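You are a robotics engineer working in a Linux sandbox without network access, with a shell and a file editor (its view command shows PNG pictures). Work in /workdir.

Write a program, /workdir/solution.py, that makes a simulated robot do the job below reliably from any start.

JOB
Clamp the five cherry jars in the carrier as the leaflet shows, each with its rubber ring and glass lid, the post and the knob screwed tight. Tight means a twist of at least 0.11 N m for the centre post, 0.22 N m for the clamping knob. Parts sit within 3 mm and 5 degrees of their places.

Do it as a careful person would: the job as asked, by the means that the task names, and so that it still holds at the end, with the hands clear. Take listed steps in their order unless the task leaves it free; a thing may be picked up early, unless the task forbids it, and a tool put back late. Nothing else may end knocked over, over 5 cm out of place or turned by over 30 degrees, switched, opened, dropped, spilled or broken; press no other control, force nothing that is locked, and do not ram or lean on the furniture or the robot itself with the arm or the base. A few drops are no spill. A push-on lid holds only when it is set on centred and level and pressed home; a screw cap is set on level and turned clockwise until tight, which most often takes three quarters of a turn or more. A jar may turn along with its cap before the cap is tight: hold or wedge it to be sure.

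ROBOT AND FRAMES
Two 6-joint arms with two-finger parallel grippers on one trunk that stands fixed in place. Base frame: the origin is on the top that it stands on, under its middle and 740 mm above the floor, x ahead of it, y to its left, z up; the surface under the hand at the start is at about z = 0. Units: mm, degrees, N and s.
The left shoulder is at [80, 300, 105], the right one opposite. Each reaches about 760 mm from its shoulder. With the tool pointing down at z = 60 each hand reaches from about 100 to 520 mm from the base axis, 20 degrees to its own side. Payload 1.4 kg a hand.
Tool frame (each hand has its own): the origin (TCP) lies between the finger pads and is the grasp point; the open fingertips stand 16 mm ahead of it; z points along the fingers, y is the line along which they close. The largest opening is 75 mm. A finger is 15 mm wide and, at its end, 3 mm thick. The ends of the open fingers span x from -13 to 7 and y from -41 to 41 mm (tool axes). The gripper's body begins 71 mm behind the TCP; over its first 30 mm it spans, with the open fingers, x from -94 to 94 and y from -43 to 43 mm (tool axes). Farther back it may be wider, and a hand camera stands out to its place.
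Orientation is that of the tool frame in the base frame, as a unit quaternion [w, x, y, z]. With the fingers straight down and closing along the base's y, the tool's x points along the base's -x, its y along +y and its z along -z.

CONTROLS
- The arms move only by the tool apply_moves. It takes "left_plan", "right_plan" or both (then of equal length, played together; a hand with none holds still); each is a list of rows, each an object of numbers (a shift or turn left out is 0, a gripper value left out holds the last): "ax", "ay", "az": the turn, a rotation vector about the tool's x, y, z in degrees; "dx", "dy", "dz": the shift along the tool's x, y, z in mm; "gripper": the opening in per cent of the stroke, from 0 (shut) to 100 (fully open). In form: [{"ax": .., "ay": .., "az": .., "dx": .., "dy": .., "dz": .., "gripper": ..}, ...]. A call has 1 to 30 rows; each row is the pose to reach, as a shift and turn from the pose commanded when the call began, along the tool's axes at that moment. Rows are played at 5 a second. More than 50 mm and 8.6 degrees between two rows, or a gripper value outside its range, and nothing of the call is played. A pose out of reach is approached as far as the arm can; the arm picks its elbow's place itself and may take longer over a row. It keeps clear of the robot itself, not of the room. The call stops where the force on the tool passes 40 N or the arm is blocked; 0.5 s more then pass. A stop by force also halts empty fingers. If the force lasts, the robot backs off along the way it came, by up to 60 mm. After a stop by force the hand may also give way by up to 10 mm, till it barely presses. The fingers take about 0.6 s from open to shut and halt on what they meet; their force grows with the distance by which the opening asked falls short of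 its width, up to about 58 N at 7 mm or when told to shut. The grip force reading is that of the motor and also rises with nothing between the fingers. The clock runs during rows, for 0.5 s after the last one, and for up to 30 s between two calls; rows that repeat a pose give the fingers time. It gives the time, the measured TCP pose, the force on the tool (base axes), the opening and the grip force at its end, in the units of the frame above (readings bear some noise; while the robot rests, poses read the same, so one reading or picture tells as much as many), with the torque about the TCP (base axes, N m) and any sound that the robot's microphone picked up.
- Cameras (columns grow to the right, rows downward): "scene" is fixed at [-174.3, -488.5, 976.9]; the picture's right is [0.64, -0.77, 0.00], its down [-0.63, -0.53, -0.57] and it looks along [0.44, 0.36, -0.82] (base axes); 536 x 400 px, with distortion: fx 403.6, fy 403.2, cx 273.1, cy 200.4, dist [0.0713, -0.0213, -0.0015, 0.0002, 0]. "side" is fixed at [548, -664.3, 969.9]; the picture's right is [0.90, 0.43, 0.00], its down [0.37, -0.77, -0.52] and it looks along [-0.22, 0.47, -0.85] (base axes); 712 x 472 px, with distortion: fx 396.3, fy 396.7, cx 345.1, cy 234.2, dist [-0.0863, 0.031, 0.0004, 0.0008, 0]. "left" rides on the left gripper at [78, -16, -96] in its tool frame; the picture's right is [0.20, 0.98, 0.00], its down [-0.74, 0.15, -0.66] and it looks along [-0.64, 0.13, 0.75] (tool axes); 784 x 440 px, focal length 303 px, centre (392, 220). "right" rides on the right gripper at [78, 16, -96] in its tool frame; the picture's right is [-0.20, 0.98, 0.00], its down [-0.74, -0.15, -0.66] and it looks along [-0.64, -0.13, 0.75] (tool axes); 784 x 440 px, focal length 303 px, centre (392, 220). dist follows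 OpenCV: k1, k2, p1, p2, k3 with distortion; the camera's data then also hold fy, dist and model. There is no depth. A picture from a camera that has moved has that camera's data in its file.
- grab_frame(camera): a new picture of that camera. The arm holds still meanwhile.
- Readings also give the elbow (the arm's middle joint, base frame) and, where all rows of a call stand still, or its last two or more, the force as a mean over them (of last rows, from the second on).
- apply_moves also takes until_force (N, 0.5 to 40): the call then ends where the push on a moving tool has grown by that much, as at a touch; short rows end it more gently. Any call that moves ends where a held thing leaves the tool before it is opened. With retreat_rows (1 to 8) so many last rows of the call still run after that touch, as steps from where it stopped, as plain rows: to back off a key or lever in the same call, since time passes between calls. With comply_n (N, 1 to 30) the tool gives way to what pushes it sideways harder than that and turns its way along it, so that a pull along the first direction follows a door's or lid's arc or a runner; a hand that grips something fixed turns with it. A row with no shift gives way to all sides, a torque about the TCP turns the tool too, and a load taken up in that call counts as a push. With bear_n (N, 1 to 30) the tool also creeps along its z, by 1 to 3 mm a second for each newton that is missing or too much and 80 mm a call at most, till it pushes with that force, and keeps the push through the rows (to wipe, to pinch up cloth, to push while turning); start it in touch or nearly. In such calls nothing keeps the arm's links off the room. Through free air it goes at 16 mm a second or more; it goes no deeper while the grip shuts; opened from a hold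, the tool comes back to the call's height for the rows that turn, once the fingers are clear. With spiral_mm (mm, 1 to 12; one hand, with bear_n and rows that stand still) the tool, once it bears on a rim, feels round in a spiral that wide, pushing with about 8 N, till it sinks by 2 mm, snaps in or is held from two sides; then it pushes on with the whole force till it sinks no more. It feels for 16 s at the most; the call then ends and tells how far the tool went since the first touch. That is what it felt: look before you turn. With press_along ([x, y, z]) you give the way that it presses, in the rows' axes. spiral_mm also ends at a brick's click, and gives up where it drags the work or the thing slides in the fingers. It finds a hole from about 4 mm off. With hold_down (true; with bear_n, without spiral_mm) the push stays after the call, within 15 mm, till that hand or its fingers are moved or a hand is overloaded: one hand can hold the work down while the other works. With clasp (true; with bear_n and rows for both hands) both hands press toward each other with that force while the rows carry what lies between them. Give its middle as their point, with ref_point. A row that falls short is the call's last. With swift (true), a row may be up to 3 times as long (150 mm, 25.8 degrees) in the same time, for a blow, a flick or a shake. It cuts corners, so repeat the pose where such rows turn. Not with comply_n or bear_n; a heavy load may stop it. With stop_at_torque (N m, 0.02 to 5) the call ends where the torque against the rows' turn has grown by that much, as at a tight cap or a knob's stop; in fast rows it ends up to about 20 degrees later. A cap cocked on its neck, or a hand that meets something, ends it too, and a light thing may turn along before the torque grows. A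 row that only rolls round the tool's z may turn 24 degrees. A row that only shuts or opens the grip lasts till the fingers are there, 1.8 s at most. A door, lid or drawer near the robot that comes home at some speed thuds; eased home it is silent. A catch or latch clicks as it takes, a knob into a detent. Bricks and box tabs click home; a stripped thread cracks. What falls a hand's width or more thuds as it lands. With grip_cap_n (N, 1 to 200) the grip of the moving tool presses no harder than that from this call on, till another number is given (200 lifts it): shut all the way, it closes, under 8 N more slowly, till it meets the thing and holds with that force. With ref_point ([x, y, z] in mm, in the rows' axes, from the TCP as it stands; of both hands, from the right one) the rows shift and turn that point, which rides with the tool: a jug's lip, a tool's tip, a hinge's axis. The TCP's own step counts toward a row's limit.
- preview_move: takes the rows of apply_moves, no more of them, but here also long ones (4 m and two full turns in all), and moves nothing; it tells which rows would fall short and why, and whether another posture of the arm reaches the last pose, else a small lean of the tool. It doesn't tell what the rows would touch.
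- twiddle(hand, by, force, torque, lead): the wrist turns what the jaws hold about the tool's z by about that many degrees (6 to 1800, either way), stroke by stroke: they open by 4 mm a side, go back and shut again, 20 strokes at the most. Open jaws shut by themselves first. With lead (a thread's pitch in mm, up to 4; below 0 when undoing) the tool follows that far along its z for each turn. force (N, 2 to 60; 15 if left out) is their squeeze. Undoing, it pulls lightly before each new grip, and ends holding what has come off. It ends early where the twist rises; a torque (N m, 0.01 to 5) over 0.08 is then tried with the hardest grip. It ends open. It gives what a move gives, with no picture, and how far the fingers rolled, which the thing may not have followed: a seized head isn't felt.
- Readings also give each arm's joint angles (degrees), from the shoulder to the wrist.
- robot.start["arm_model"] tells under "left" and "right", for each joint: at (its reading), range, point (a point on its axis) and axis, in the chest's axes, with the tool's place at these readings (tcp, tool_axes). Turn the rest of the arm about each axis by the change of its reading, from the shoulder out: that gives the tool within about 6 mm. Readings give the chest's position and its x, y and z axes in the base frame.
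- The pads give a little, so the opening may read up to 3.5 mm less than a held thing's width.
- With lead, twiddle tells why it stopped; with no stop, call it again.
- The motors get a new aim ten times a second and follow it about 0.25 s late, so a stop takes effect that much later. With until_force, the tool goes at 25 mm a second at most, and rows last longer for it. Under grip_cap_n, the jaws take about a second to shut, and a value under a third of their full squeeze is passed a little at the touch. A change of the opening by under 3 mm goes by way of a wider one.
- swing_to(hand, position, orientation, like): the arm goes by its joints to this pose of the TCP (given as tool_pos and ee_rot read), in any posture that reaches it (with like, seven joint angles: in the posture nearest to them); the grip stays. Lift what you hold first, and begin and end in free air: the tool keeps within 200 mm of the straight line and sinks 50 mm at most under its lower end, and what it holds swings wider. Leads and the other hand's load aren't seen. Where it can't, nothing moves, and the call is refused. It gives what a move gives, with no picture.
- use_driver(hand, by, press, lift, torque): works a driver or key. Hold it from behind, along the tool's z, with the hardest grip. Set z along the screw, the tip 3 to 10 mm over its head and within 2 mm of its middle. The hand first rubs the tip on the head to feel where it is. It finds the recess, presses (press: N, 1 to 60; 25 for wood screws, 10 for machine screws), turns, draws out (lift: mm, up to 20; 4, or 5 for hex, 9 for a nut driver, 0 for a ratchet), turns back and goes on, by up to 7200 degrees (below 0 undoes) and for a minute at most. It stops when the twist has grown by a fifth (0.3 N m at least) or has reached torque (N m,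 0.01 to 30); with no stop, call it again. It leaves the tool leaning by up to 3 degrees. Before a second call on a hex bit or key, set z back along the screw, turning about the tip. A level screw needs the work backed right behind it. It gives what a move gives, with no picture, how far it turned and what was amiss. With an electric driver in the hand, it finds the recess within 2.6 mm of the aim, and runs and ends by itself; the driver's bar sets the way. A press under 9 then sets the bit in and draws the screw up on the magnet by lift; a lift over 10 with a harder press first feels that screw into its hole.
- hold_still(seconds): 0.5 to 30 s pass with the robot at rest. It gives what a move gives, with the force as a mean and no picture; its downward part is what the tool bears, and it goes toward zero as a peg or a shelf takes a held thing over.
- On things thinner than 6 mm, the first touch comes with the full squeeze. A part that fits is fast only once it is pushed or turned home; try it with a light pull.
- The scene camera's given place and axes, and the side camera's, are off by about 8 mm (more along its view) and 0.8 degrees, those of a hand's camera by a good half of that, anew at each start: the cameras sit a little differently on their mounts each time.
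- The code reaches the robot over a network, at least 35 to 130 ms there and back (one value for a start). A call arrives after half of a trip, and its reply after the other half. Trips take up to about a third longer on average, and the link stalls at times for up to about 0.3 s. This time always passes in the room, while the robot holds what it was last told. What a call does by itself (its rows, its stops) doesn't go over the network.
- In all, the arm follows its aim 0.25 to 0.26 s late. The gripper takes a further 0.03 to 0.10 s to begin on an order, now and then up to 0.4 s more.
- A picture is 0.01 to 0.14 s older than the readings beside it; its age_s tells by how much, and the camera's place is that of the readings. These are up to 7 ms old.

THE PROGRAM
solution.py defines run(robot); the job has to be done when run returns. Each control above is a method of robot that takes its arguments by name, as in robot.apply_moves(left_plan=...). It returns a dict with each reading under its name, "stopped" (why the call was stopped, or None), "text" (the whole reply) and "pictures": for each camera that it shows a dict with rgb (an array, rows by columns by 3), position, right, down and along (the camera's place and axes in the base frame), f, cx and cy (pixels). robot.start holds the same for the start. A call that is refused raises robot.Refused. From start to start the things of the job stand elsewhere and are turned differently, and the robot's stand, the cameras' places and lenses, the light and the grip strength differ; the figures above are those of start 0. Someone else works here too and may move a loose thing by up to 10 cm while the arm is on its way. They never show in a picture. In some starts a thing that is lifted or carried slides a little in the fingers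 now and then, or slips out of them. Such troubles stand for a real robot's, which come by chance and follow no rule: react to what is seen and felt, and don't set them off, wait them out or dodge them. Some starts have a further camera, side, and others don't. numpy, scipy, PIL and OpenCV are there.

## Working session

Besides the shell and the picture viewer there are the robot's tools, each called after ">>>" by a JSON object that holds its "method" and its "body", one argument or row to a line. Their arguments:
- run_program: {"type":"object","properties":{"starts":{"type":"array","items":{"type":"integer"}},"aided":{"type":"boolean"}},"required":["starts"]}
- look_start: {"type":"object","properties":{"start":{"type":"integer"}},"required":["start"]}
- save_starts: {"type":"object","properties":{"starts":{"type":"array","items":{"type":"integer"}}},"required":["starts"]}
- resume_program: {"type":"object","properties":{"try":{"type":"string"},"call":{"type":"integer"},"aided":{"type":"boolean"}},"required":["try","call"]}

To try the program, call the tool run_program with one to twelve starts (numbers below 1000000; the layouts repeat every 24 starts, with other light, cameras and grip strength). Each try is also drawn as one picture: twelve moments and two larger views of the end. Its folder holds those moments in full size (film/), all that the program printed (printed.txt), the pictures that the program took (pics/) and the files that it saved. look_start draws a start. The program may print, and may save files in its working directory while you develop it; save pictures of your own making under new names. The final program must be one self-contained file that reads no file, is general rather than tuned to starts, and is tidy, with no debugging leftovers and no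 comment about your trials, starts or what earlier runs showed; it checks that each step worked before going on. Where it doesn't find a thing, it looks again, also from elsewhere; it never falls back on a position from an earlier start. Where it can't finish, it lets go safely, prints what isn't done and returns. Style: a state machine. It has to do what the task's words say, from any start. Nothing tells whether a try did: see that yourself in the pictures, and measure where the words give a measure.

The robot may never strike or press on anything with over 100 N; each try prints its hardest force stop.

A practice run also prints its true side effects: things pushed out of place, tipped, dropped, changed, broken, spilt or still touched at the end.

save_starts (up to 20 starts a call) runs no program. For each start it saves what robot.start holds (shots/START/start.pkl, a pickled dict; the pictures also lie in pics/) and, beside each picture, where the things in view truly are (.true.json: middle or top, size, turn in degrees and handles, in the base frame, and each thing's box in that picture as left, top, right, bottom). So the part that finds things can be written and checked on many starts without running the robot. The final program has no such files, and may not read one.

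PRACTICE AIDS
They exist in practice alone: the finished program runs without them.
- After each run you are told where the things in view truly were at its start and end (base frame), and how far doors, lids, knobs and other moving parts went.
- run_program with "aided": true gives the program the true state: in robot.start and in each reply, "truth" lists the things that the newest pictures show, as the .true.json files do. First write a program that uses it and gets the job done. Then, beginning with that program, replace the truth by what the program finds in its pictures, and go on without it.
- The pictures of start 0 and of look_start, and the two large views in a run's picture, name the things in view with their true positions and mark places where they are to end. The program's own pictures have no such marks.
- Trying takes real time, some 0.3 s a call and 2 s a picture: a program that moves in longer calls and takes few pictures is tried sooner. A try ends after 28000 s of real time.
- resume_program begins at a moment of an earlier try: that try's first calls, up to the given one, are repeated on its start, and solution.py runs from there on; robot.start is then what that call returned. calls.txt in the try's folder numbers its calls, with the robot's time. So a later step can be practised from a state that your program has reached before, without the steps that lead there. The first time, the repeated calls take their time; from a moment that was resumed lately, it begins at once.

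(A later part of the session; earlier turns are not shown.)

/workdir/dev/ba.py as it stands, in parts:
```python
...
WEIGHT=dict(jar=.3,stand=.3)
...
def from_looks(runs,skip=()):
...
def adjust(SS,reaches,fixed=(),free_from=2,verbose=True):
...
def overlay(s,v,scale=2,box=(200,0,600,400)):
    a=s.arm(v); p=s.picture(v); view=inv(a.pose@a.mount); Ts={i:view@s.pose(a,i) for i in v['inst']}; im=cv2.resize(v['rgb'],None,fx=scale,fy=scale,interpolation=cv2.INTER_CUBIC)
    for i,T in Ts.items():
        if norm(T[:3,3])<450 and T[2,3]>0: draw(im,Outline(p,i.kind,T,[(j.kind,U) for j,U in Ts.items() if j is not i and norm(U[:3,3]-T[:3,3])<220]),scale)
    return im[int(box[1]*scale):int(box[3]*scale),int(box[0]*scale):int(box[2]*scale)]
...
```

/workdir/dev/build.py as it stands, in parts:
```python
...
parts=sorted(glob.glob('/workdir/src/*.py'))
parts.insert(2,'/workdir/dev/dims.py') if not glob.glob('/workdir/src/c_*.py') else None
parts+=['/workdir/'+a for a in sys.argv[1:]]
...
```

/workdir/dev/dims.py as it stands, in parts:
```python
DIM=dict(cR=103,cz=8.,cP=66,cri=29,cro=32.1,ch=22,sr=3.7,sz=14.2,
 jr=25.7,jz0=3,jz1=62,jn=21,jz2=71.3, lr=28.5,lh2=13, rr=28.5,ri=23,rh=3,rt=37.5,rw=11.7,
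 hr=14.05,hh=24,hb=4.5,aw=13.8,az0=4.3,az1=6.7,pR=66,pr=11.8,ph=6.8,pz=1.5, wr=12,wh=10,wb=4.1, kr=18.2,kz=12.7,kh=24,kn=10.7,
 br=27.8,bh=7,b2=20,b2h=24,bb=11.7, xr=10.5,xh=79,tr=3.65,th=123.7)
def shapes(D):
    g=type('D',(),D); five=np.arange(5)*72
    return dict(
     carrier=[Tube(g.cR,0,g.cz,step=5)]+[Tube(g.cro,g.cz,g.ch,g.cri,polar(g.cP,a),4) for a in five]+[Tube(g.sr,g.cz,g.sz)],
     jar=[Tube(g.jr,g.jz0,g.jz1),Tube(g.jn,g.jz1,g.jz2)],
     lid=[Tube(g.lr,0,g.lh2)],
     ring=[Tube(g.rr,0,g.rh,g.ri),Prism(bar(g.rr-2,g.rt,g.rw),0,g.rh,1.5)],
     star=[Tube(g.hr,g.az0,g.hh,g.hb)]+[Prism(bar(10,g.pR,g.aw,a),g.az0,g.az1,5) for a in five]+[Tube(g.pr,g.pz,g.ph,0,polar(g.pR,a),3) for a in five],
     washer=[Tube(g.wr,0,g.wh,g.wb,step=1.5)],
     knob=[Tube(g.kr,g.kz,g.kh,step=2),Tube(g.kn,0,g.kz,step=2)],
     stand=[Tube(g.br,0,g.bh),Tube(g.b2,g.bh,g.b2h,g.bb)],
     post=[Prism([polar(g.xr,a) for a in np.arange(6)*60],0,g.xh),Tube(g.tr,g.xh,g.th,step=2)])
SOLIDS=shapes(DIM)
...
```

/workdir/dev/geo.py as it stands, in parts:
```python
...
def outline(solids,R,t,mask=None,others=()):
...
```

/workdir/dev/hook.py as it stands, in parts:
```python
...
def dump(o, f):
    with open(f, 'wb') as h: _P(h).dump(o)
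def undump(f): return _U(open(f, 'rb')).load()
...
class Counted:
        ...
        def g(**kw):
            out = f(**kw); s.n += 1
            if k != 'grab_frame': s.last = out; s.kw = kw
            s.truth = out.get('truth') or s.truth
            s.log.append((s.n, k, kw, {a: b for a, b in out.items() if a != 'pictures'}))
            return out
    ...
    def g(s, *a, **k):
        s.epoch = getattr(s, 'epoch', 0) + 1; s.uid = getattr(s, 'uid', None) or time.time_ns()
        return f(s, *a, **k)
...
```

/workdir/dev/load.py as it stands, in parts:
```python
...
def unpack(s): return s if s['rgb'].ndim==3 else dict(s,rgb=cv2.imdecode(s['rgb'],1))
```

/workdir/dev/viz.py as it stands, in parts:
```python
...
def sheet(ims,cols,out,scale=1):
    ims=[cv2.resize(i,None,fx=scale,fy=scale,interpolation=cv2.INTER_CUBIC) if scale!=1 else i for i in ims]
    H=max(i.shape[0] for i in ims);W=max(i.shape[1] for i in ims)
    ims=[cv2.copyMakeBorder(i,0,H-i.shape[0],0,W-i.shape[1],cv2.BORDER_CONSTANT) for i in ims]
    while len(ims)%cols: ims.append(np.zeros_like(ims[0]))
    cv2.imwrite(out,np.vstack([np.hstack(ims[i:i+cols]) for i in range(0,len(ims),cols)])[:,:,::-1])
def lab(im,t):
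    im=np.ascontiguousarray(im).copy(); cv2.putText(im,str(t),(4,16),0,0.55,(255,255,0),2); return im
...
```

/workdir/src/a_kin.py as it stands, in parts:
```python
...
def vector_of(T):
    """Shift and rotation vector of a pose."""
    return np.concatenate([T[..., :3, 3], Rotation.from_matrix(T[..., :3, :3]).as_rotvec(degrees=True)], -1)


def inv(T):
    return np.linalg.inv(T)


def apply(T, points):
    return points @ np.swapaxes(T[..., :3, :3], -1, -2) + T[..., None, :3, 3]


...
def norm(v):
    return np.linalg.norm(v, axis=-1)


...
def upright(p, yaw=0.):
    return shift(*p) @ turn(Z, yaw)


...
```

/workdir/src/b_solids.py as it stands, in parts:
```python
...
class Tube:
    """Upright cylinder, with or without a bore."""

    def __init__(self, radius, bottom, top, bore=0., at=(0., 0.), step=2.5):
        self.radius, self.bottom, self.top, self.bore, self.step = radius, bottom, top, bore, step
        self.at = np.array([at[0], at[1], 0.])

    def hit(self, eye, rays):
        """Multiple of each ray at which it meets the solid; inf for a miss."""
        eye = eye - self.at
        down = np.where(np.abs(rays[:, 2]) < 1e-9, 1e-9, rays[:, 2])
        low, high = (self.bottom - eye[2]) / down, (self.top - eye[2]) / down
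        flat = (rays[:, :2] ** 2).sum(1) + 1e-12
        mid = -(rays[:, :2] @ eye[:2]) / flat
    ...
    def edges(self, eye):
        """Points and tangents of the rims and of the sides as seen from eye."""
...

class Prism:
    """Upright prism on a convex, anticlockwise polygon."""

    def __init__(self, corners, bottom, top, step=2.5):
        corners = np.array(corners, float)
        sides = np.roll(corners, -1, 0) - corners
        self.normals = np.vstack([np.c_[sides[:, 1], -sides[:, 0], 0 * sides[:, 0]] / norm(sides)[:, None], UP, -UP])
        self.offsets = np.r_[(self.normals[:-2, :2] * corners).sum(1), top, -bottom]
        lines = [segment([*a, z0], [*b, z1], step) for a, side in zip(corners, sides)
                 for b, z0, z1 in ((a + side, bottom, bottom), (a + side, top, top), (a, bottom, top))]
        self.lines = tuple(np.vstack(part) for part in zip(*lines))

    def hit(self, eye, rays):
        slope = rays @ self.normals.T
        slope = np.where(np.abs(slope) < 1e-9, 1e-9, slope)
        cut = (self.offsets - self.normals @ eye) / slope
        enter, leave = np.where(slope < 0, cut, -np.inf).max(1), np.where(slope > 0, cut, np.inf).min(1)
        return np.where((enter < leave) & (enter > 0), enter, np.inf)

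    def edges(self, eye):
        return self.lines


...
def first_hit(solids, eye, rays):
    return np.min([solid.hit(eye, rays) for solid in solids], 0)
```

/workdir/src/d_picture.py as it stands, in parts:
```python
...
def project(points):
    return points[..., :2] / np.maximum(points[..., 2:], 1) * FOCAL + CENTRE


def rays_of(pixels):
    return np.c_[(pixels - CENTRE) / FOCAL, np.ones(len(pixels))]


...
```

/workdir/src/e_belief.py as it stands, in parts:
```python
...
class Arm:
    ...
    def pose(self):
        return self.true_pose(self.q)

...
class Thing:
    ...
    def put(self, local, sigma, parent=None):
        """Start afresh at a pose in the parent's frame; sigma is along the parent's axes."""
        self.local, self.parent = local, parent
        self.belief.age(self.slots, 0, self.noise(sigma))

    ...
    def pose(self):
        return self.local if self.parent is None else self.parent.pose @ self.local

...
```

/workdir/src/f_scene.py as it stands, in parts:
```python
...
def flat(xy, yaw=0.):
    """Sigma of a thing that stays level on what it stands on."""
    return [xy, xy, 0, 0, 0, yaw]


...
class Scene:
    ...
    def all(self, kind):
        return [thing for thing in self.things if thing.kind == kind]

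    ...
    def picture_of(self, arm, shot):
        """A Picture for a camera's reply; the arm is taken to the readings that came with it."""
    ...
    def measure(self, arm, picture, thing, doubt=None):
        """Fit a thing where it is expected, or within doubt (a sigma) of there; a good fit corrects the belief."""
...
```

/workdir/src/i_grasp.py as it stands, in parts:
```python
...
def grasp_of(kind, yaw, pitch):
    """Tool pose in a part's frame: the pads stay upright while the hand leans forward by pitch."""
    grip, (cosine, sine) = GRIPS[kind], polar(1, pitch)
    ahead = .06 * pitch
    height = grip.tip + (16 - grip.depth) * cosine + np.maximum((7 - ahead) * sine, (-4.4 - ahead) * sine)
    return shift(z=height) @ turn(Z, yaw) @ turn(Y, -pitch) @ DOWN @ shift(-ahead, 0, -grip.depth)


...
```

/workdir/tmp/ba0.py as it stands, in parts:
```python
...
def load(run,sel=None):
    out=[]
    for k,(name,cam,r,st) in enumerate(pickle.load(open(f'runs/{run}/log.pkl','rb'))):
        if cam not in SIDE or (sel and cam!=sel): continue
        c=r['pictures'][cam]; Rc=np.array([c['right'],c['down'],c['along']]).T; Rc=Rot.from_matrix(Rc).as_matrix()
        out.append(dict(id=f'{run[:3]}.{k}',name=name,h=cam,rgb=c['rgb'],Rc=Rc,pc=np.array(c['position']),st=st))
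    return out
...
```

View /workdir/tmp/a.png

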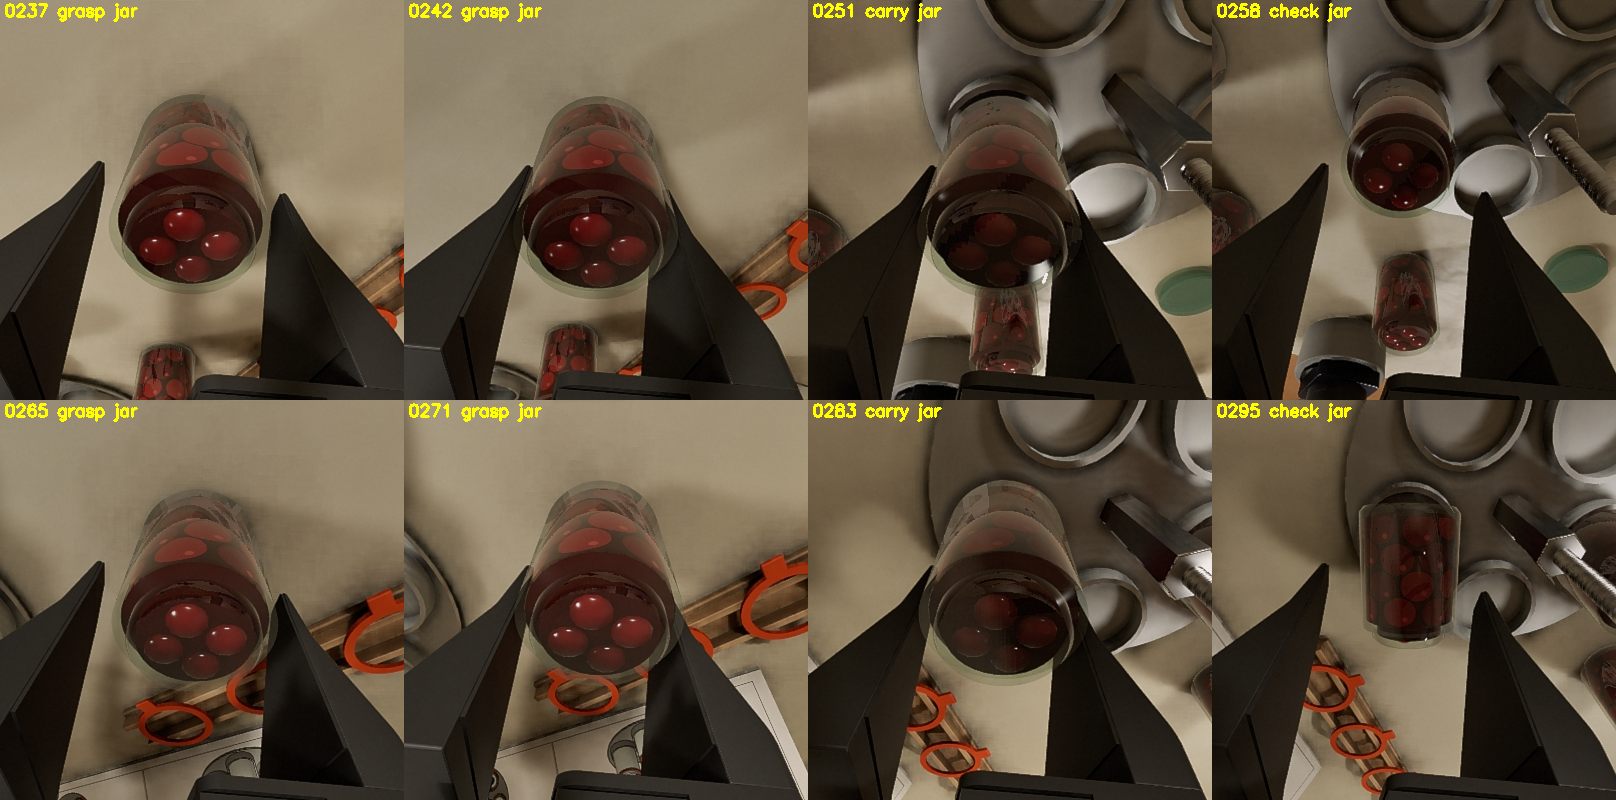

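```bash
cd /workdir && cat > tmp/j1.py <<'E'
exec(open('dev/load.py').read())
ims=[]
for n,box in ((237,(280,80,480,310)),(251,(280,80,480,310)),(258,(300,40,480,247)),(265,(280,80,480,310))):
    sc,h,s,tag=undump(f'runs/013_start33/look{n:04d}.pkl'); s=unpack(s); x0,y0,x1,y1=box
    im=s['rgb'][y0:y1,x0:x1].astype(np.float32); k=800/(x1-x0)
    im=cv2.resize(im,None,fx=k,fy=k,interpolation=cv2.INTER_CUBIC); im=(np.clip(im/170,0,1)**.6*255).astype(np.uint8); ims.append(lab(im,n))
sheet(ims[:2],2,'tmp/a.png')
E
python tmp/j1.py; cat dev/ba.py
```

```text
exec(open('dev/load.py').read())
class Inst:
    def __init__(s,kind,local,hand,sigma,prior=None): s.kind,s.local,s.hand,s.sigma=kind,local.copy(),hand,np.array(sigma,float); s.prior=(local if prior is None else prior).copy()
class Session:
    def __init__(s,arms):
        s.sc=Scene(); s.P0=s.sc.belief.covariance.copy(); s.mean={h:a.errors.copy() for h,a in s.sc.arms.items()}
        for h,a in s.sc.arms.items(): a.mount,a.errors,a.tints=arms[h][0].copy(),arms[h][1].copy(),arms[h][2]; a.mount0=a.mount.copy(); a.errors[a.REST]=0
        s.views=[]; s.inst=[]
    def add(s,h,shot,insts,gap=74.9,rest=None):
        a=s.sc.arms[h]; q=inverse(h,cam_of(shot)@inv(nominal_mount(h)))
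        s.views.append(dict(h=h,q=q,rgb=shot['rgb'],gap=gap,inst=insts,rest=np.zeros(6) if rest is None else rest.copy(),cache=None))
    def arm(s,v):
        a=s.sc.arms[v['h']]; a.q=v['q']; a.errors[a.REST]=v['rest']; return a
    def pose(s,a,i): return a.pose@i.local if i.hand else i.local
    def picture(s,v):
        a=s.arm(v); p=Picture(v['rgb'],np.median(a.tints,0)); p.hidden=finger_mask(a.mount,v['gap']); return p
    def associate(s,reach,far=430):
        for v in s.views:
            a=s.arm(v); p=s.picture(v); view=inv(a.pose@a.mount); v['cache']=[]
            Ts={i:view@s.pose(a,i) for i in v['inst']}
            for i,T in Ts.items():
                if norm(T[:3,3])>far or T[2,3]<0: continue
                o=Outline(p,i.kind,T,[(j.kind,U) for j,U in Ts.items() if j is not i and norm(U[:3,3]-T[:3,3])<220])
                if len(o.points)<15: continue
                d,ok=o.offsets(reach if norm(T[:3,3])<250 else max(1.5,reach*.6))
                if ok.mean()>.3: v['cache'].append((i,o.index[ok],(o.pixels+d[:,None]*o.normals)[ok],o.normals[ok],o.coloured[ok],[len(x.edges(inv(T)[:3,3])[0]) for x in SOLIDS[i.kind]]))
    def normal(s,KEYS,c,stats):
        n0=72+12; idx={i:n0+6*k for k,i in enumerate(s.inst)}; nv=n0+6*len(s.inst); nr=nv+6*len(s.views); N=nr+len(KEYS); H=np.zeros((N,N)); g=np.zeros(N)
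        for vi,v in enumerate(s.views):
            a=s.arm(v); cam=a.pose@a.mount; view=inv(cam); Ja=a.jacobian(); hi=int(v['h']=='right'); sl=a.slots[:30]; Jr=Ja[:,a.slots[30:]]; Ja=Ja[:,sl]
            for i,index,uv,n,col,cnt in v['cache']:
                W=s.pose(a,i); T=view@W; eye=inv(T)[:3,3]; X_=points(SOLIDS[i.kind],eye,cnt)[index]; Xc=apply(T,X_); P=project(Xc); r=((uv-P)*n).sum(1)
                push=np.c_[n*FOCAL,-((P-CENTRE)*n).sum(1)]/Xc[:,2:]@T[:3,:3]; J=np.c_[push,np.radians(np.cross(X_,push))]; B=J@adjoint(inv(W))
                Js=[J,-B@adjoint(cam)]; ix=list(range(idx[i],idx[i]+6))+list(range(72+6*hi,78+6*hi))
                if not i.hand: Js+=[-B@Ja,-B@Jr]; ix+=list(sl)+list(range(nv+6*vi,nv+6*vi+6))
                for j,k in enumerate(KEYS):
                    if k in USES[i.kind]: Js.append((((points(SD[k][i.kind],eye,cnt)[index]-X_)/1e-6)*push).sum(1)[:,None]); ix.append(nr+j)
                J=np.hstack(Js); C=np.c_[n,col]*Fit.COMMON_NOISE*[1,1,1]; spacing=np.median(norm(np.diff(uv,axis=0)))
                w=min(spacing/5,1)/(.5*(1+(r/c)**2))**2*WEIGHT.get(i.kind,1)
                CW=C*w[:,None]; K=np.linalg.inv(C.T@CW+np.eye(3)); JC=J.T@CW
                H[np.ix_(ix,ix)]+=J.T@(J*w[:,None])-JC@K@JC.T; g[ix]+=J.T@(w*r)-JC@K@(CW.T@r); stats.setdefault(i.kind,[]).append(np.abs(r))
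            ix=np.arange(nv+6*vi,nv+6*vi+6); w=1/Arm.SIGMA[30:]**2; H[ix,ix]+=w; g[ix]-=w*v['rest']
        Pi=np.linalg.inv(s.P0+1e-8*np.eye(72)); e=np.concatenate([np.r_[(a.errors-s.mean[h])[:30],np.zeros(6)] for h,a in s.sc.arms.items()]); H[:72,:72]+=Pi; g[:72]-=Pi@e
        for hi,a in enumerate(s.sc.arms.values()):
            ix=np.arange(72+6*hi,78+6*hi); w=1/np.array([.3,.3,.5,.15,.15,.2])**2; H[ix,ix]+=w; g[ix]-=w*vector_of(inv(a.mount0)@a.mount)
        for i,k in idx.items():
            ix=np.arange(k,k+6); w=1/i.sigma**2; H[ix,ix]+=w; g[ix]-=w*vector_of(inv(i.prior)@i.local)
        sol=np.linalg.solve(H[:nr,:nr],np.c_[g[:nr],H[:nr,nr:]]); s.sol,s.idx,s.nv=sol,idx,nv
        return H[nr:,nr:]-H[nr:,:nr]@sol[:,1:],g[nr:]-H[nr:,:nr]@sol[:,0]
    def step(s,dd):
        x=s.sol[:,0]-s.sol[:,1:]@dd
        for hi,a in enumerate(s.sc.arms.values()): a.errors[:30]+=x[a.slots[:30]]; a.mount=a.mount@pose_of(x[72+6*hi:78+6*hi])
        for i,k in s.idx.items(): i.local=i.local@pose_of(x[k:k+6])
        for vi,v in enumerate(s.views): v['rest']=v['rest']+x[s.nv+6*vi:s.nv+6*vi+6]
def points(solids,eye,cnt): return np.vstack([x.edges(eye)[0] for x in solids])
def freeze(S,ref):
    for k in S:
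        for x,y in zip(S[k],ref[k]):
            if isinstance(x,Tube): x.step=y.step
WEIGHT=dict(jar=.3,stand=.3)
def from_survey(run):
    V,tr=pickle.load(open(run+'/survey.pkl','rb')); cams,qs,arms,things=pickle.load(open('tmp/sv_'+run[-2:]+'.pkl','rb')); s=Session(arms); OB=truth_things(tr)
    for k in FOOTPRINTS:
        for t in sorted([t for t in things if t[0]==k],key=lambda t:t[3]-t[2])[:COUNT[k]]:
            if t[2]<1: continue
            T=upright([*t[1][:2,3],RACK_HEIGHT*(k=='ring')],yaw_of(t[1])); m=[U for kk,U in OB if kk==k and norm((U-T)[:2,3])<18]; P=T.copy()
            if m and k!='star': P[:2,3]=m[0][:2,3]
            s.inst.append(Inst(k,T,None,[.3 if m and k!='star' else 20]*2+[.2 if k=='ring' else .02,.02,.02,20 if PERIOD[k] else .01],P))
    for v in V: s.add(v['hand'],v['pic'],list(s.inst))
    s.name=run; return s
def from_looks(runs,skip=()):
    s=None; table={}
    fs=[f for run in runs for f in sorted(glob.glob(glob.glob(f'runs/{run}*')[0]+'/look*.pkl')) if int(f[-8:-4]) not in skip]
    for f in fs:
        sc,h,shot,tag=undump(f)[:4]; a=sc.arms[h]; sc.follow(a,sc.picture_of(a,shot))
        if s is None: s=Session({h_:(b.mount,b.errors,b.tints) for h_,b in sc.arms.items()})
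        L=[]; b=s.sc.arms[h]; b.q=a.q; b.errors[b.REST]=0
        for t in sc.things:
            held=isinstance(t.parent,Arm)
            if held and t.parent is not a: continue
            ep=lambda t:() if t is None else t.hand if isinstance(t,Arm) else (getattr(t,"uid",int(t.slots[0])),getattr(t,'epoch',0),ep(t.parent))
            key=ep(t); T=t.local if held else b.pose@inv(a.pose)@t.pose
            if key not in table:
                if not t.seen and not held: continue
                flat_=t.parent is None
                if flat_: T=upright([*T[:2,3],round(t.at[2]/16)*16],yaw_of(T))
                table[key]=Inst(t.kind,T,h if held else None,[20,20,.05 if flat_ else 10,.03 if flat_ else 3,.03 if flat_ else 3,20 if PERIOD[t.kind] else .01]); s.inst.append(table[key])
            L.append(table[key])
        s.add(h,shot,L,a.gap); s.views[-1]['f']=f
    s.name=runs[0]; return s
def adjust(SS,reaches,fixed=(),free_from=2,verbose=True):
    global SD,USES
    KEYS=[k for k in DIM if k not in fixed]; D0=dict(DIM)
    for it,reach in enumerate(reaches):
        SOLIDS.update(shapes(DIM))
        for s in SS: s.associate(reach)
        for sub in range(3):
            SD={k:shapes({**DIM,k:DIM[k]+1e-6}) for k in KEYS}; e=np.array([50,40,200.])
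            USES={kind:[k for k in KEYS if np.abs(points(SD[k][kind],e,0)-points(SOLIDS[kind],e,0)).max()>0] for kind in SOLIDS}
            stats={}; Hs=[s.normal(KEYS,max(.6*reach,1),stats) for s in SS]; w=.5 if it>=free_from and sub==2 else 1e9
            H=sum(h for h,g in Hs)+w*np.eye(len(KEYS)); dd=np.linalg.solve(H,sum(g for h,g in Hs))
            for s in SS: s.step(dd)
        for k,d in zip(KEYS,dd): DIM[k]+=d
        if verbose: print(reach,{k:round(float(np.median(np.concatenate(v))),2) for k,v in stats.items()},flush=True)
    SOLIDS.update(shapes(DIM)); sig=np.sqrt(np.diag(np.linalg.inv(H)))
    print(' '.join(f'{k}={DIM[k]:.2f}({s_:.2f})' for k,s_ in zip(KEYS,sig)))
def overlay(s,v,scale=2,box=(200,0,600,400)):
    a=s.arm(v); p=s.picture(v); view=inv(a.pose@a.mount); Ts={i:view@s.pose(a,i) for i in v['inst']}; im=cv2.resize(v['rgb'],None,fx=scale,fy=scale,interpolation=cv2.INTER_CUBIC)
    for i,T in Ts.items():
        if norm(T[:3,3])<450 and T[2,3]>0: draw(im,Outline(p,i.kind,T,[(j.kind,U) for j,U in Ts.items() if j is not i and norm(U[:3,3]-T[:3,3])<220]),scale)
    return im[int(box[1]*scale):int(box[3]*scale),int(box[0]*scale):int(box[2]*scale)]
for _k in DIM: DIM[_k]+=np.random.default_rng(len(_k)+sum(map(ord,_k))*ord(_k[0])).uniform(.001,.009)
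def from_old():
    sc,_=undump('runs/010_start0/survey.pkl'); s=Session({h:(b.mount,b.errors,b.tints) for h,b in sc.arms.items()}); V,OB,D=pickle.load(open('tmp/ba3.pkl','rb'))
    logs={r[:3]:pickle.load(open(f'runs/{r}/log.pkl','rb')) for r in('004_start0','005_start0')}
    for o in OB:
        k=o['kind']; T=upright([*o['p'][:2],16*(k=='ring')],o['yaw']); P=T.copy(); known=o['p0'] is not None
        if known: P[:2,3]=o['p0'][:2]
        s.inst.append(Inst(k,T,None,[.3 if known else 20]*2+[3 if k=='post' else .2 if k=='ring' else .02,.02,.02,20 if PERIOD[k] else .01],P))
    for v in V:
        s.add(v['h'],logs[v['id'][:3]][int(v['id'][4:])][2]['pictures'][v['h']],list(s.inst)); w=s.views[-1]; a=s.arm(w); C=shift(*v['p']); C[:3,:3]=v['R']; w['rest']=vector_of(inv(a.pose)@C@inv(a.mount))
    s.name='old'; return s
```

View /workdir/tmp/a.png

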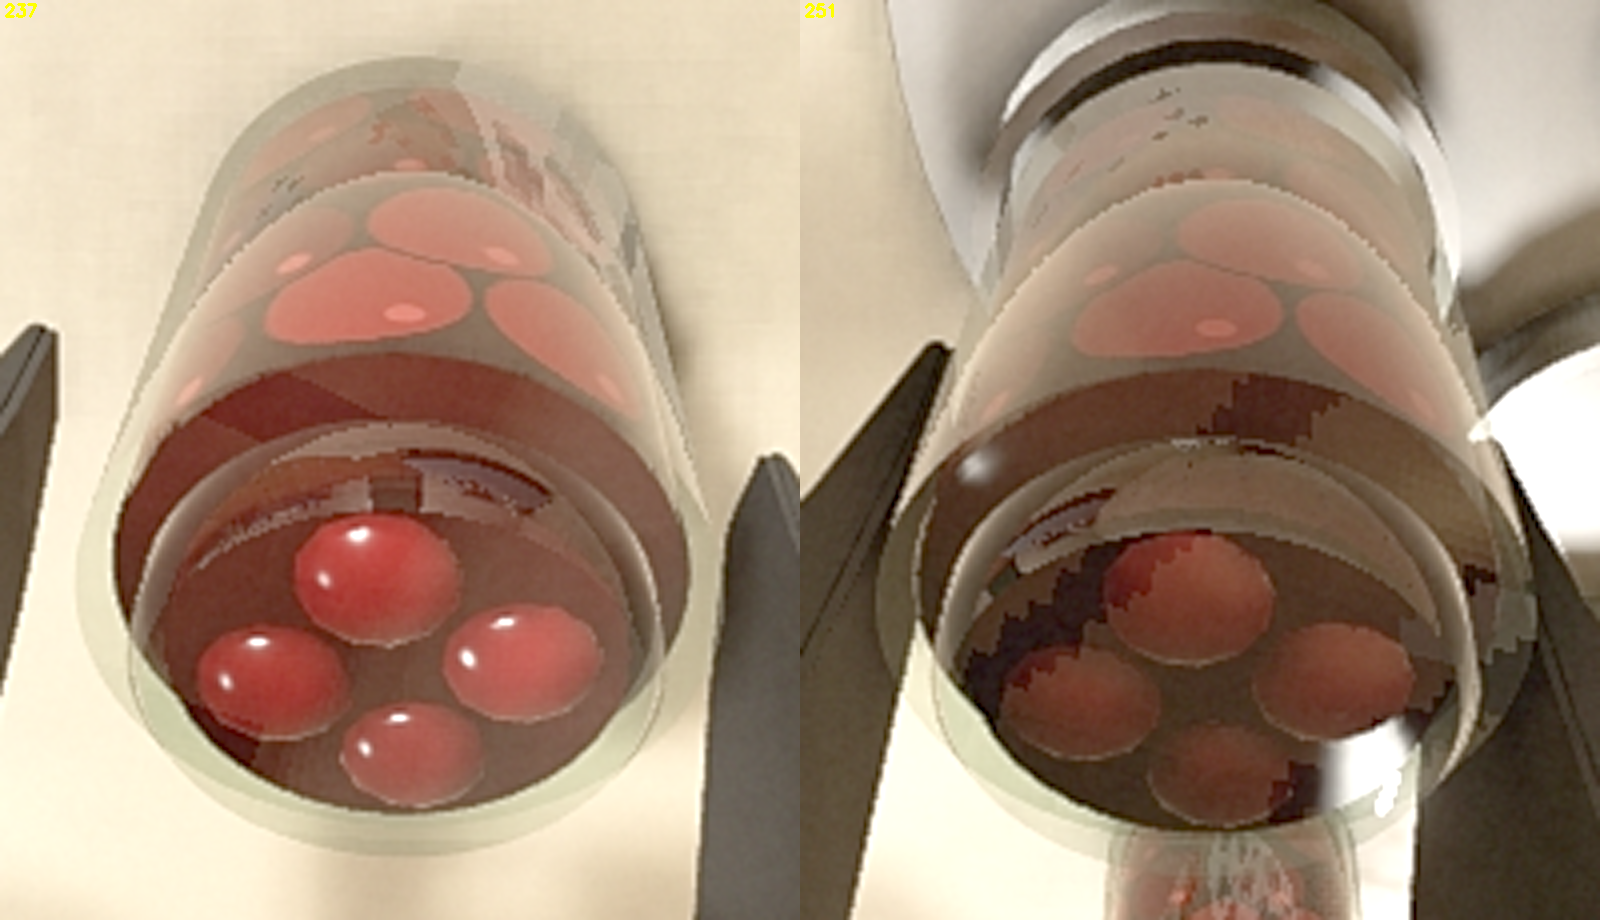

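```bash
cd /workdir && python - <<'E'
p='/workdir/src/b_solids.py'; s=open(p).read()
s=s.replace('''    """Upright cylinder, with or without a bore."""

    def __init__(self, radius, bottom, top, bore=0., at=(0., 0.), step=2.5):
        self.radius, self.bottom, self.top, self.bore, self.step = radius, bottom, top, bore, step
''','''    """Upright cylinder, with or without a bore."""

    def __init__(self, radius, bottom, top, bore=0., at=(0., 0.), step=2.5):
        self.radius, self.bottom, self.top, self.bore, self.step = radius, bottom, top, bore, step
''')
s=s.replace('''class Prism:''','''class Glass(Tube):
    """A cylinder that has edges but hides nothing."""

    def hit(self, eye, rays):
        return np.full(len(rays), np.inf)


class Prism:''')
open(p,'w').write(s)
p='/workdir/dev/dims.py'; s=open(p).read()
s=s.replace("jr=25.7,jz0=3,jz1=62,jn=21,jz2=71.3,","jr=25,jz0=3,jz1=63,jn=20,jz2=71.3,gr=28,gz=65,gn=22.5,gh=75,")
s=s.replace("Tube(g.jn,g.jz1,g.jz2)]","Tube(g.jn,g.jz1,g.jz2),Glass(g.gr,0,g.gz),Glass(g.gn,g.gz,g.gh)]")
open(p,'w').write(s)
E
cat > tmp/j1.py <<'E'
exec(open('dev/load.py').read())
ims=[]
for n,box in ((237,(280,80,480,310)),(258,(300,40,480,247))):
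    sc,h,s,tag=undump(f'runs/013_start33/look{n:04d}.pkl'); s=unpack(s); x0,y0,x1,y1=box
    a=sc.arms[h]; pic=sc.picture_of(a,s); jar=min(sc.all('jar'),key=lambda t:norm(t.at-a.pose[:3,3]))
    if n==258: jar.put(upright([*jar.local[:2,3],8]),flat(1),jar.parent)
    f=sc.measure(a,pic,jar); print(f.edge,f.colour,f.agreement,f.surprise,f.step)
    im=s['rgb'][y0:y1,x0:x1].astype(np.float32); k=800/(x1-x0)
    im=cv2.resize(im,None,fx=k,fy=k,interpolation=cv2.INTER_CUBIC); im=(np.clip(im/170,0,1)**.6*255).astype(np.uint8)
    T=f.outline.T; eye=inv(T)[:3,3]
    for sol,c in zip(SOLIDS['jar'],[(0,255,255),(0,0,255),(0,255,0),(255,0,255)]):
        P=sol.edges(eye)[0]; P=P[first_hit(SOLIDS['jar'],eye,P-eye)>1-.6/norm(P-eye)]
        for q in project(apply(T,P)): cv2.circle(im,tuple(np.round((q-[x0,y0]+.5)*k-.5).astype(int).tolist()),2,c,-1)
    ims.append(lab(im,n))
sheet(ims[:2],2,'tmp/a.png')
E
python tmp/j1.py
```

```text
0.6853411599779107 0.38525772 0.33793103448275863 1.975364671255045 [-0.39  0.78 -1.03 -0.11 -0.09 -0.  ]
0.615495961808825 0.32633096 0.3275862068965517 1.7326648135756038 [ 0.37  1.29 -0.86 -0.    0.05  0.  ]
```

View /workdir/tmp/a.png

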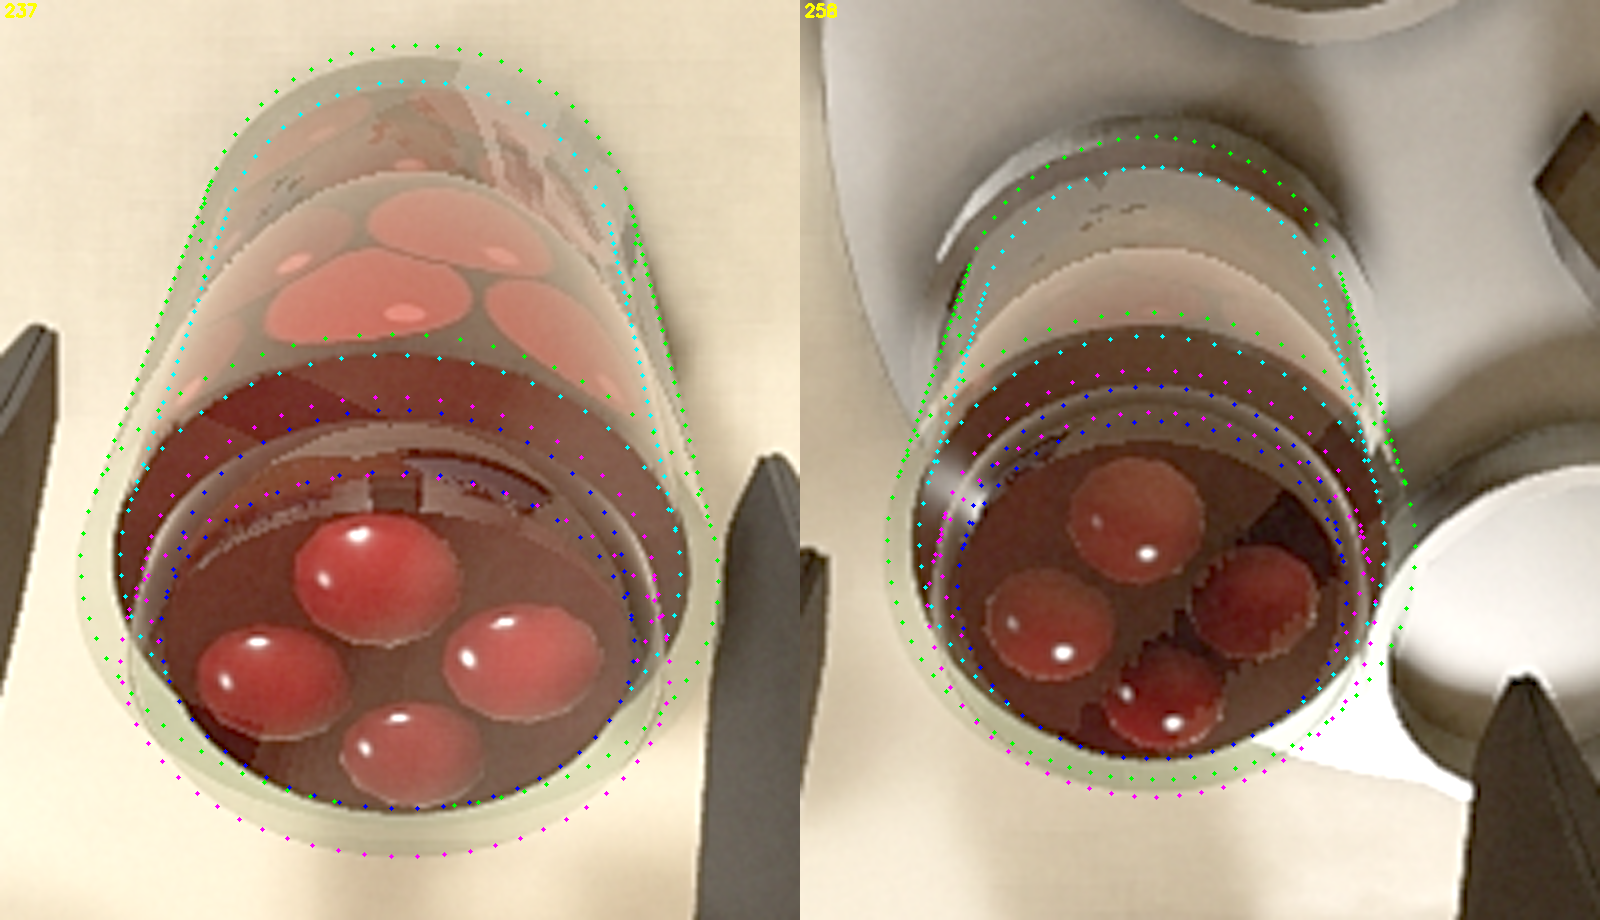

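```bash
cd /workdir && cat > tmp/j2.py <<'E'
exec(open('dev/load.py').read())
from scipy.optimize import least_squares
sc,h,s,tag=undump('runs/013_start33/look0237.pkl'); s=unpack(s); a=sc.arms[h]; pic=sc.picture_of(a,s); jar=min(sc.all('jar'),key=lambda t:norm(t.at-a.pose[:3,3]))
P=dict(bottom=[(430,57),(300,90),(230,155),(560,105)],shoulder=[(400,352),(250,385),(150,465),(550,380),(650,460),(76,595),(120,705),(690,690)],
 content=[(112,560),(135,650),(165,695),(692,570),(675,635),(640,695)],ncont=[(200,740),(280,790),(400,813),(520,792),(600,745)],
 rim=[(400,857),(280,830),(200,780),(145,715),(128,650),(665,660),(640,740),(560,820)],nbase=[(400,422),(280,450),(190,510),(520,445),(610,510)])
cam=a.camera; init=dict(bottom=(28,0),shoulder=(28,65),content=(25,63),ncont=(20,71),rim=(22,75),nbase=(22,65))
def res(x):
    out=[]
    for i,k in enumerate(P):
        r,z=x[3+2*i:5+2*i]; d=rays_of((np.array(P[k])+.5)/4-.5+[280,80])@cam[:3,:3].T; p=cam[:3,3]+d*((z+x[2]-cam[2,3])/d[:,2:])
        out+=list((norm(p[:,:2]-x[:2])-r)/.15)
    return np.r_[out,x[2]/1,(x[3]-28)/.3,x[4]/.01,(x[5]-28)/.02,(x[3:]-np.ravel(list(init.values())))/5]
r=least_squares(res,np.r_[jar.at,np.ravel(list(init.values()))]); np.set_printoptions(precision=2); print(r.x[:3]-jar.at,dict(zip(P,r.x[3:].reshape(-1,2))),r.fun[:36]*.15)
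E
python tmp/j2.py; cat tmp/b1.py
```

```text
[ 0.2  -0.12 -0.38] {'bottom': array([27.94, -0.  ]), 'shoulder': array([28.  , 65.77]), 'content': array([25.89, 62.4 ]), 'ncont': array([21.49, 69.13]), 'rim': array([22.04, 73.42]), 'nbase': array([21.54, 64.6 ])} [ 0.06 -0.26 -0.04  0.22  0.62 -0.15 -1.37  0.76 -0.45  0.36  0.41 -0.43  0.12  0.05  0.39  0.2  -0.46 -0.3   0.13  0.15  0.   -0.21 -0.07  0.65 -0.19 -0.72 -0.21  0.37
  0.3  -0.44  0.24  0.09 -0.51 -0.12  0.29  0.25]
exec(open('dev/ba.py').read())
SS=[from_survey(f'runs/009_start{n}') for n in (24,29,38,46)]+[from_old(),from_looks(['010'])]
for s in SS[-2:]:
  for i in s.inst:
    if i.kind=='post' and not i.hand: i.local[2,3]=i.prior[2,3]=7; i.sigma[2]=.05; i.local[:2,3]=[j for j in s.inst if j.kind=='stand'][0].local[:2,3]
adjust(SS,[5,4,3,3,2.5,2,2,2,1.5,1.5],fixed=('jz0',),free_from=3,verbose=False)
s=SS[-1]; ims=[overlay(s,s.views[i],1.35) for i in (6,)]; s=SS[-2]
for k,n in (('star',3),('lid',2)):
    d=lambda v:min(norm((inv(s.arm(v).pose@s.arm(v).mount)@i.local)[:3,3]-[0,-20,120]) for i in s.inst if i.kind==k)
    for v in sorted(s.views,key=d)[:n]: ims.append(overlay(s,v,2.25,(272,10,512,250)))
sheet(ims,3,'tmp/a.png')
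for i in SS[-1].inst+[i for i in s.inst if i.kind=='post']: print(i.kind,i.hand,vector_of(i.local))
```

```bash
cd /workdir && sed -i "s/sc,h,shot,tag=undump(f)\[:4\]; a=sc.arms\[h\]; sc.follow/sc,h,shot,tag=undump(f)[:4]; shot=unpack(shot); a=sc.arms[h]; sc.follow/" dev/ba.py && sed -i 's/jr=25,jz0=3,jz1=63,jn=20,jz2=71.3,gr=28,gz=65,gn=22.5,gh=75,/jr=25.8,jz0=3,jz1=62.4,jn=20.7,jz2=70.5,gr=28,gz=65.3,gn=22,gh=74.5,/' dev/dims.py && cat > tmp/b2.py <<'E'
exec(open('dev/ba.py').read())
WEIGHT['jar']=1
s=from_looks(['013_start33'],skip=set(range(0,231))|set(range(289,298))|set(range(410,500)))
print(len(s.views))
for i in s.inst:
    if i.kind=='jar':
        if i.hand:
            print(i.hand,vector_of(i.local@grasp_of('jar',0,0))[:3],i.local[:3,3],i.local[:3,2])
            if abs(i.local[0,2])<.12:
                i.local=inv(grasp_of('jar',0,0)); i.prior=i.local.copy(); i.sigma=np.array([2,.3,2,.5,.7,.01])
        elif i.local[2,3]>3:
            i.local=upright([*i.local[:2,3],8]); i.prior=i.local.copy(); i.sigma=np.array([2,2,.2,.1,.1,.01])
fixed=[k for k in DIM if k[0] not in 'jg']+['jz0','gr']
adjust([s],[6,5,4,3,3,2.5,2,2,2,1.5,1.5],fixed=fixed,free_from=3)
pickle.dump(dict(DIM),open('tmp/dim.pkl','wb'))
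ims=[overlay(s,v,2.6,(280,60,480,320)) for v in s.views if v['f'][-7:-4] in('237','251','258','265','283','302')]; sheet(ims,3,'tmp/a.png')
for i in s.inst:
    if i.kind=='jar': print(i.hand,vector_of(inv(i.prior)@i.local))
E
timeout 550 python tmp/b2.py
```

```text
50
left [ 0.76  0.34 -2.31] [ 0.57 -0.16 49.69] [ 0.    0.01 -1.  ]
left [3.79 0.25 1.22] [-1.78  0.18 52.92] [ 0.11  0.   -0.99]
left [-1.73  0.09  0.76] [-1.29  0.42 52.76] [-0.01 -0.01 -1.  ]
left [-3.46  0.59  3.38] [-7.65 -0.02 55.21] [ 0.08  0.01 -1.  ]
left [ 2.79  0.09 25.31] [ 9.5   0.52 76.87] [-0.13 -0.01 -0.99]
left [1.07 0.72 0.28] [ 0.62 -0.01 52.27] [ 0.01  0.01 -1.  ]
left [-0.25  0.34  4.11] [ 0.01  0.01 56.11] [-0.01  0.01 -1.  ]
6 {'jar': 1.48, 'ring': 0.57, 'carrier': 1.1, 'post': 1.25, 'knob': 0.81, 'lid': 0.76, 'star': 1.49, 'washer': 0.61}
5 {'jar': 1.22, 'ring': 0.47, 'carrier': 0.74, 'post': 0.81, 'knob': 0.56, 'lid': 0.64, 'star': 1.34, 'washer': 0.3}
4 {'jar': 1.03, 'ring': 0.36, 'carrier': 0.56, 'post': 0.79, 'knob': 0.47, 'lid': 0.74, 'star': 0.97, 'washer': 0.36}
3 {'jar': 0.86, 'ring': 0.31, 'carrier': 0.42, 'post': 0.56, 'knob': 0.45, 'lid': 0.62, 'star': 0.73, 'washer': 0.2}
3 {'jar': 0.82, 'ring': 0.29, 'carrier': 0.4, 'post': 0.59, 'knob': 0.41, 'lid': 0.65, 'star': 0.66, 'washer': 0.16}
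2.5 {'jar': 0.72, 'ring': 0.26, 'carrier': 0.36, 'post': 0.47, 'knob': 0.39, 'lid': 0.59, 'star': 0.51, 'washer': 0.15}
2 {'jar': 0.64, 'ring': 0.24, 'carrier': 0.34, 'post': 0.45, 'knob': 0.38, 'lid': 0.61, 'star': 0.39, 'washer': 0.13}
2 {'jar': 0.6, 'ring': 0.24, 'carrier': 0.33, 'post': 0.43, 'knob': 0.38, 'lid': 0.62, 'star': 0.34, 'washer': 0.13}
2 {'jar': 0.56, 'ring': 0.24, 'carrier': 0.31, 'post': 0.41, 'knob': 0.38, 'lid': 0.63, 'star': 0.35, 'washer': 0.13}
1.5 {'jar': 0.49, 'ring': 0.24, 'carrier': 0.3, 'post': 0.37, 'knob': 0.37, 'lid': 0.63, 'star': 0.33, 'washer': 0.13}
1.5 {'jar': 0.47, 'ring': 0.24, 'carrier': 0.3, 'post': 0.36, 'knob': 0.37, 'lid': 0.62, 'star': 0.32, 'washer': 0.14}
jr=25.71(0.01) jz1=60.09(0.03) jn=20.74(0.01) jz2=68.04(0.03) gz=63.92(0.03) gn=22.25(0.00) gh=71.60(0.03)
None [-1.43 -0.68  0.04  0.   -0.06  0.  ]
None [-1.75 -0.15  0.07 -0.03 -0.04  0.  ]
None [-1.42  0.07  0.15 -0.04  0.02  0.  ]
left [-1.1  -0.24  5.35 -0.3  -0.12  0.  ]
None [-1.13 -2.42  0.02 -0.03  0.01  0.  ]
None [-0.36 -0.12  0.46 -0.11  0.14  0.  ]
None [ 1.3   0.22  1.34 -0.11 -0.18 -0.  ]
None [-1.19  2.25 -0.01 -0.    0.01  0.  ]
left [-1.24  0.82  2.56  1.04  0.45  0.  ]
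None [ 0.36  0.94  0.09  0.06 -0.05  0.  ]
left [ 0.91 -0.1   2.25  0.07  0.31  0.  ]
left [ 0.92 -0.2   2.43 -0.11 -0.12 -0.  ]
None [-0.01 -0.16  0.03 -0.03 -0.04  0.  ]
left [-0.09 -0.56  1.06  0.16  0.33 -0.  ]
None [ 0.42 -0.45  1.63 -0.05 -0.28  0.  ]
None [ 2.52 -0.73 -0.02  0.02 -0.01 -0.  ]
None [ 0.36  0.71  0.06 -0.01 -0.03  0.  ]
left [-1.21 -0.07  0.98  0.77  1.43  0.  ]
left [-0.63 -0.17 -1.33  1.05  2.12  0.  ]
```

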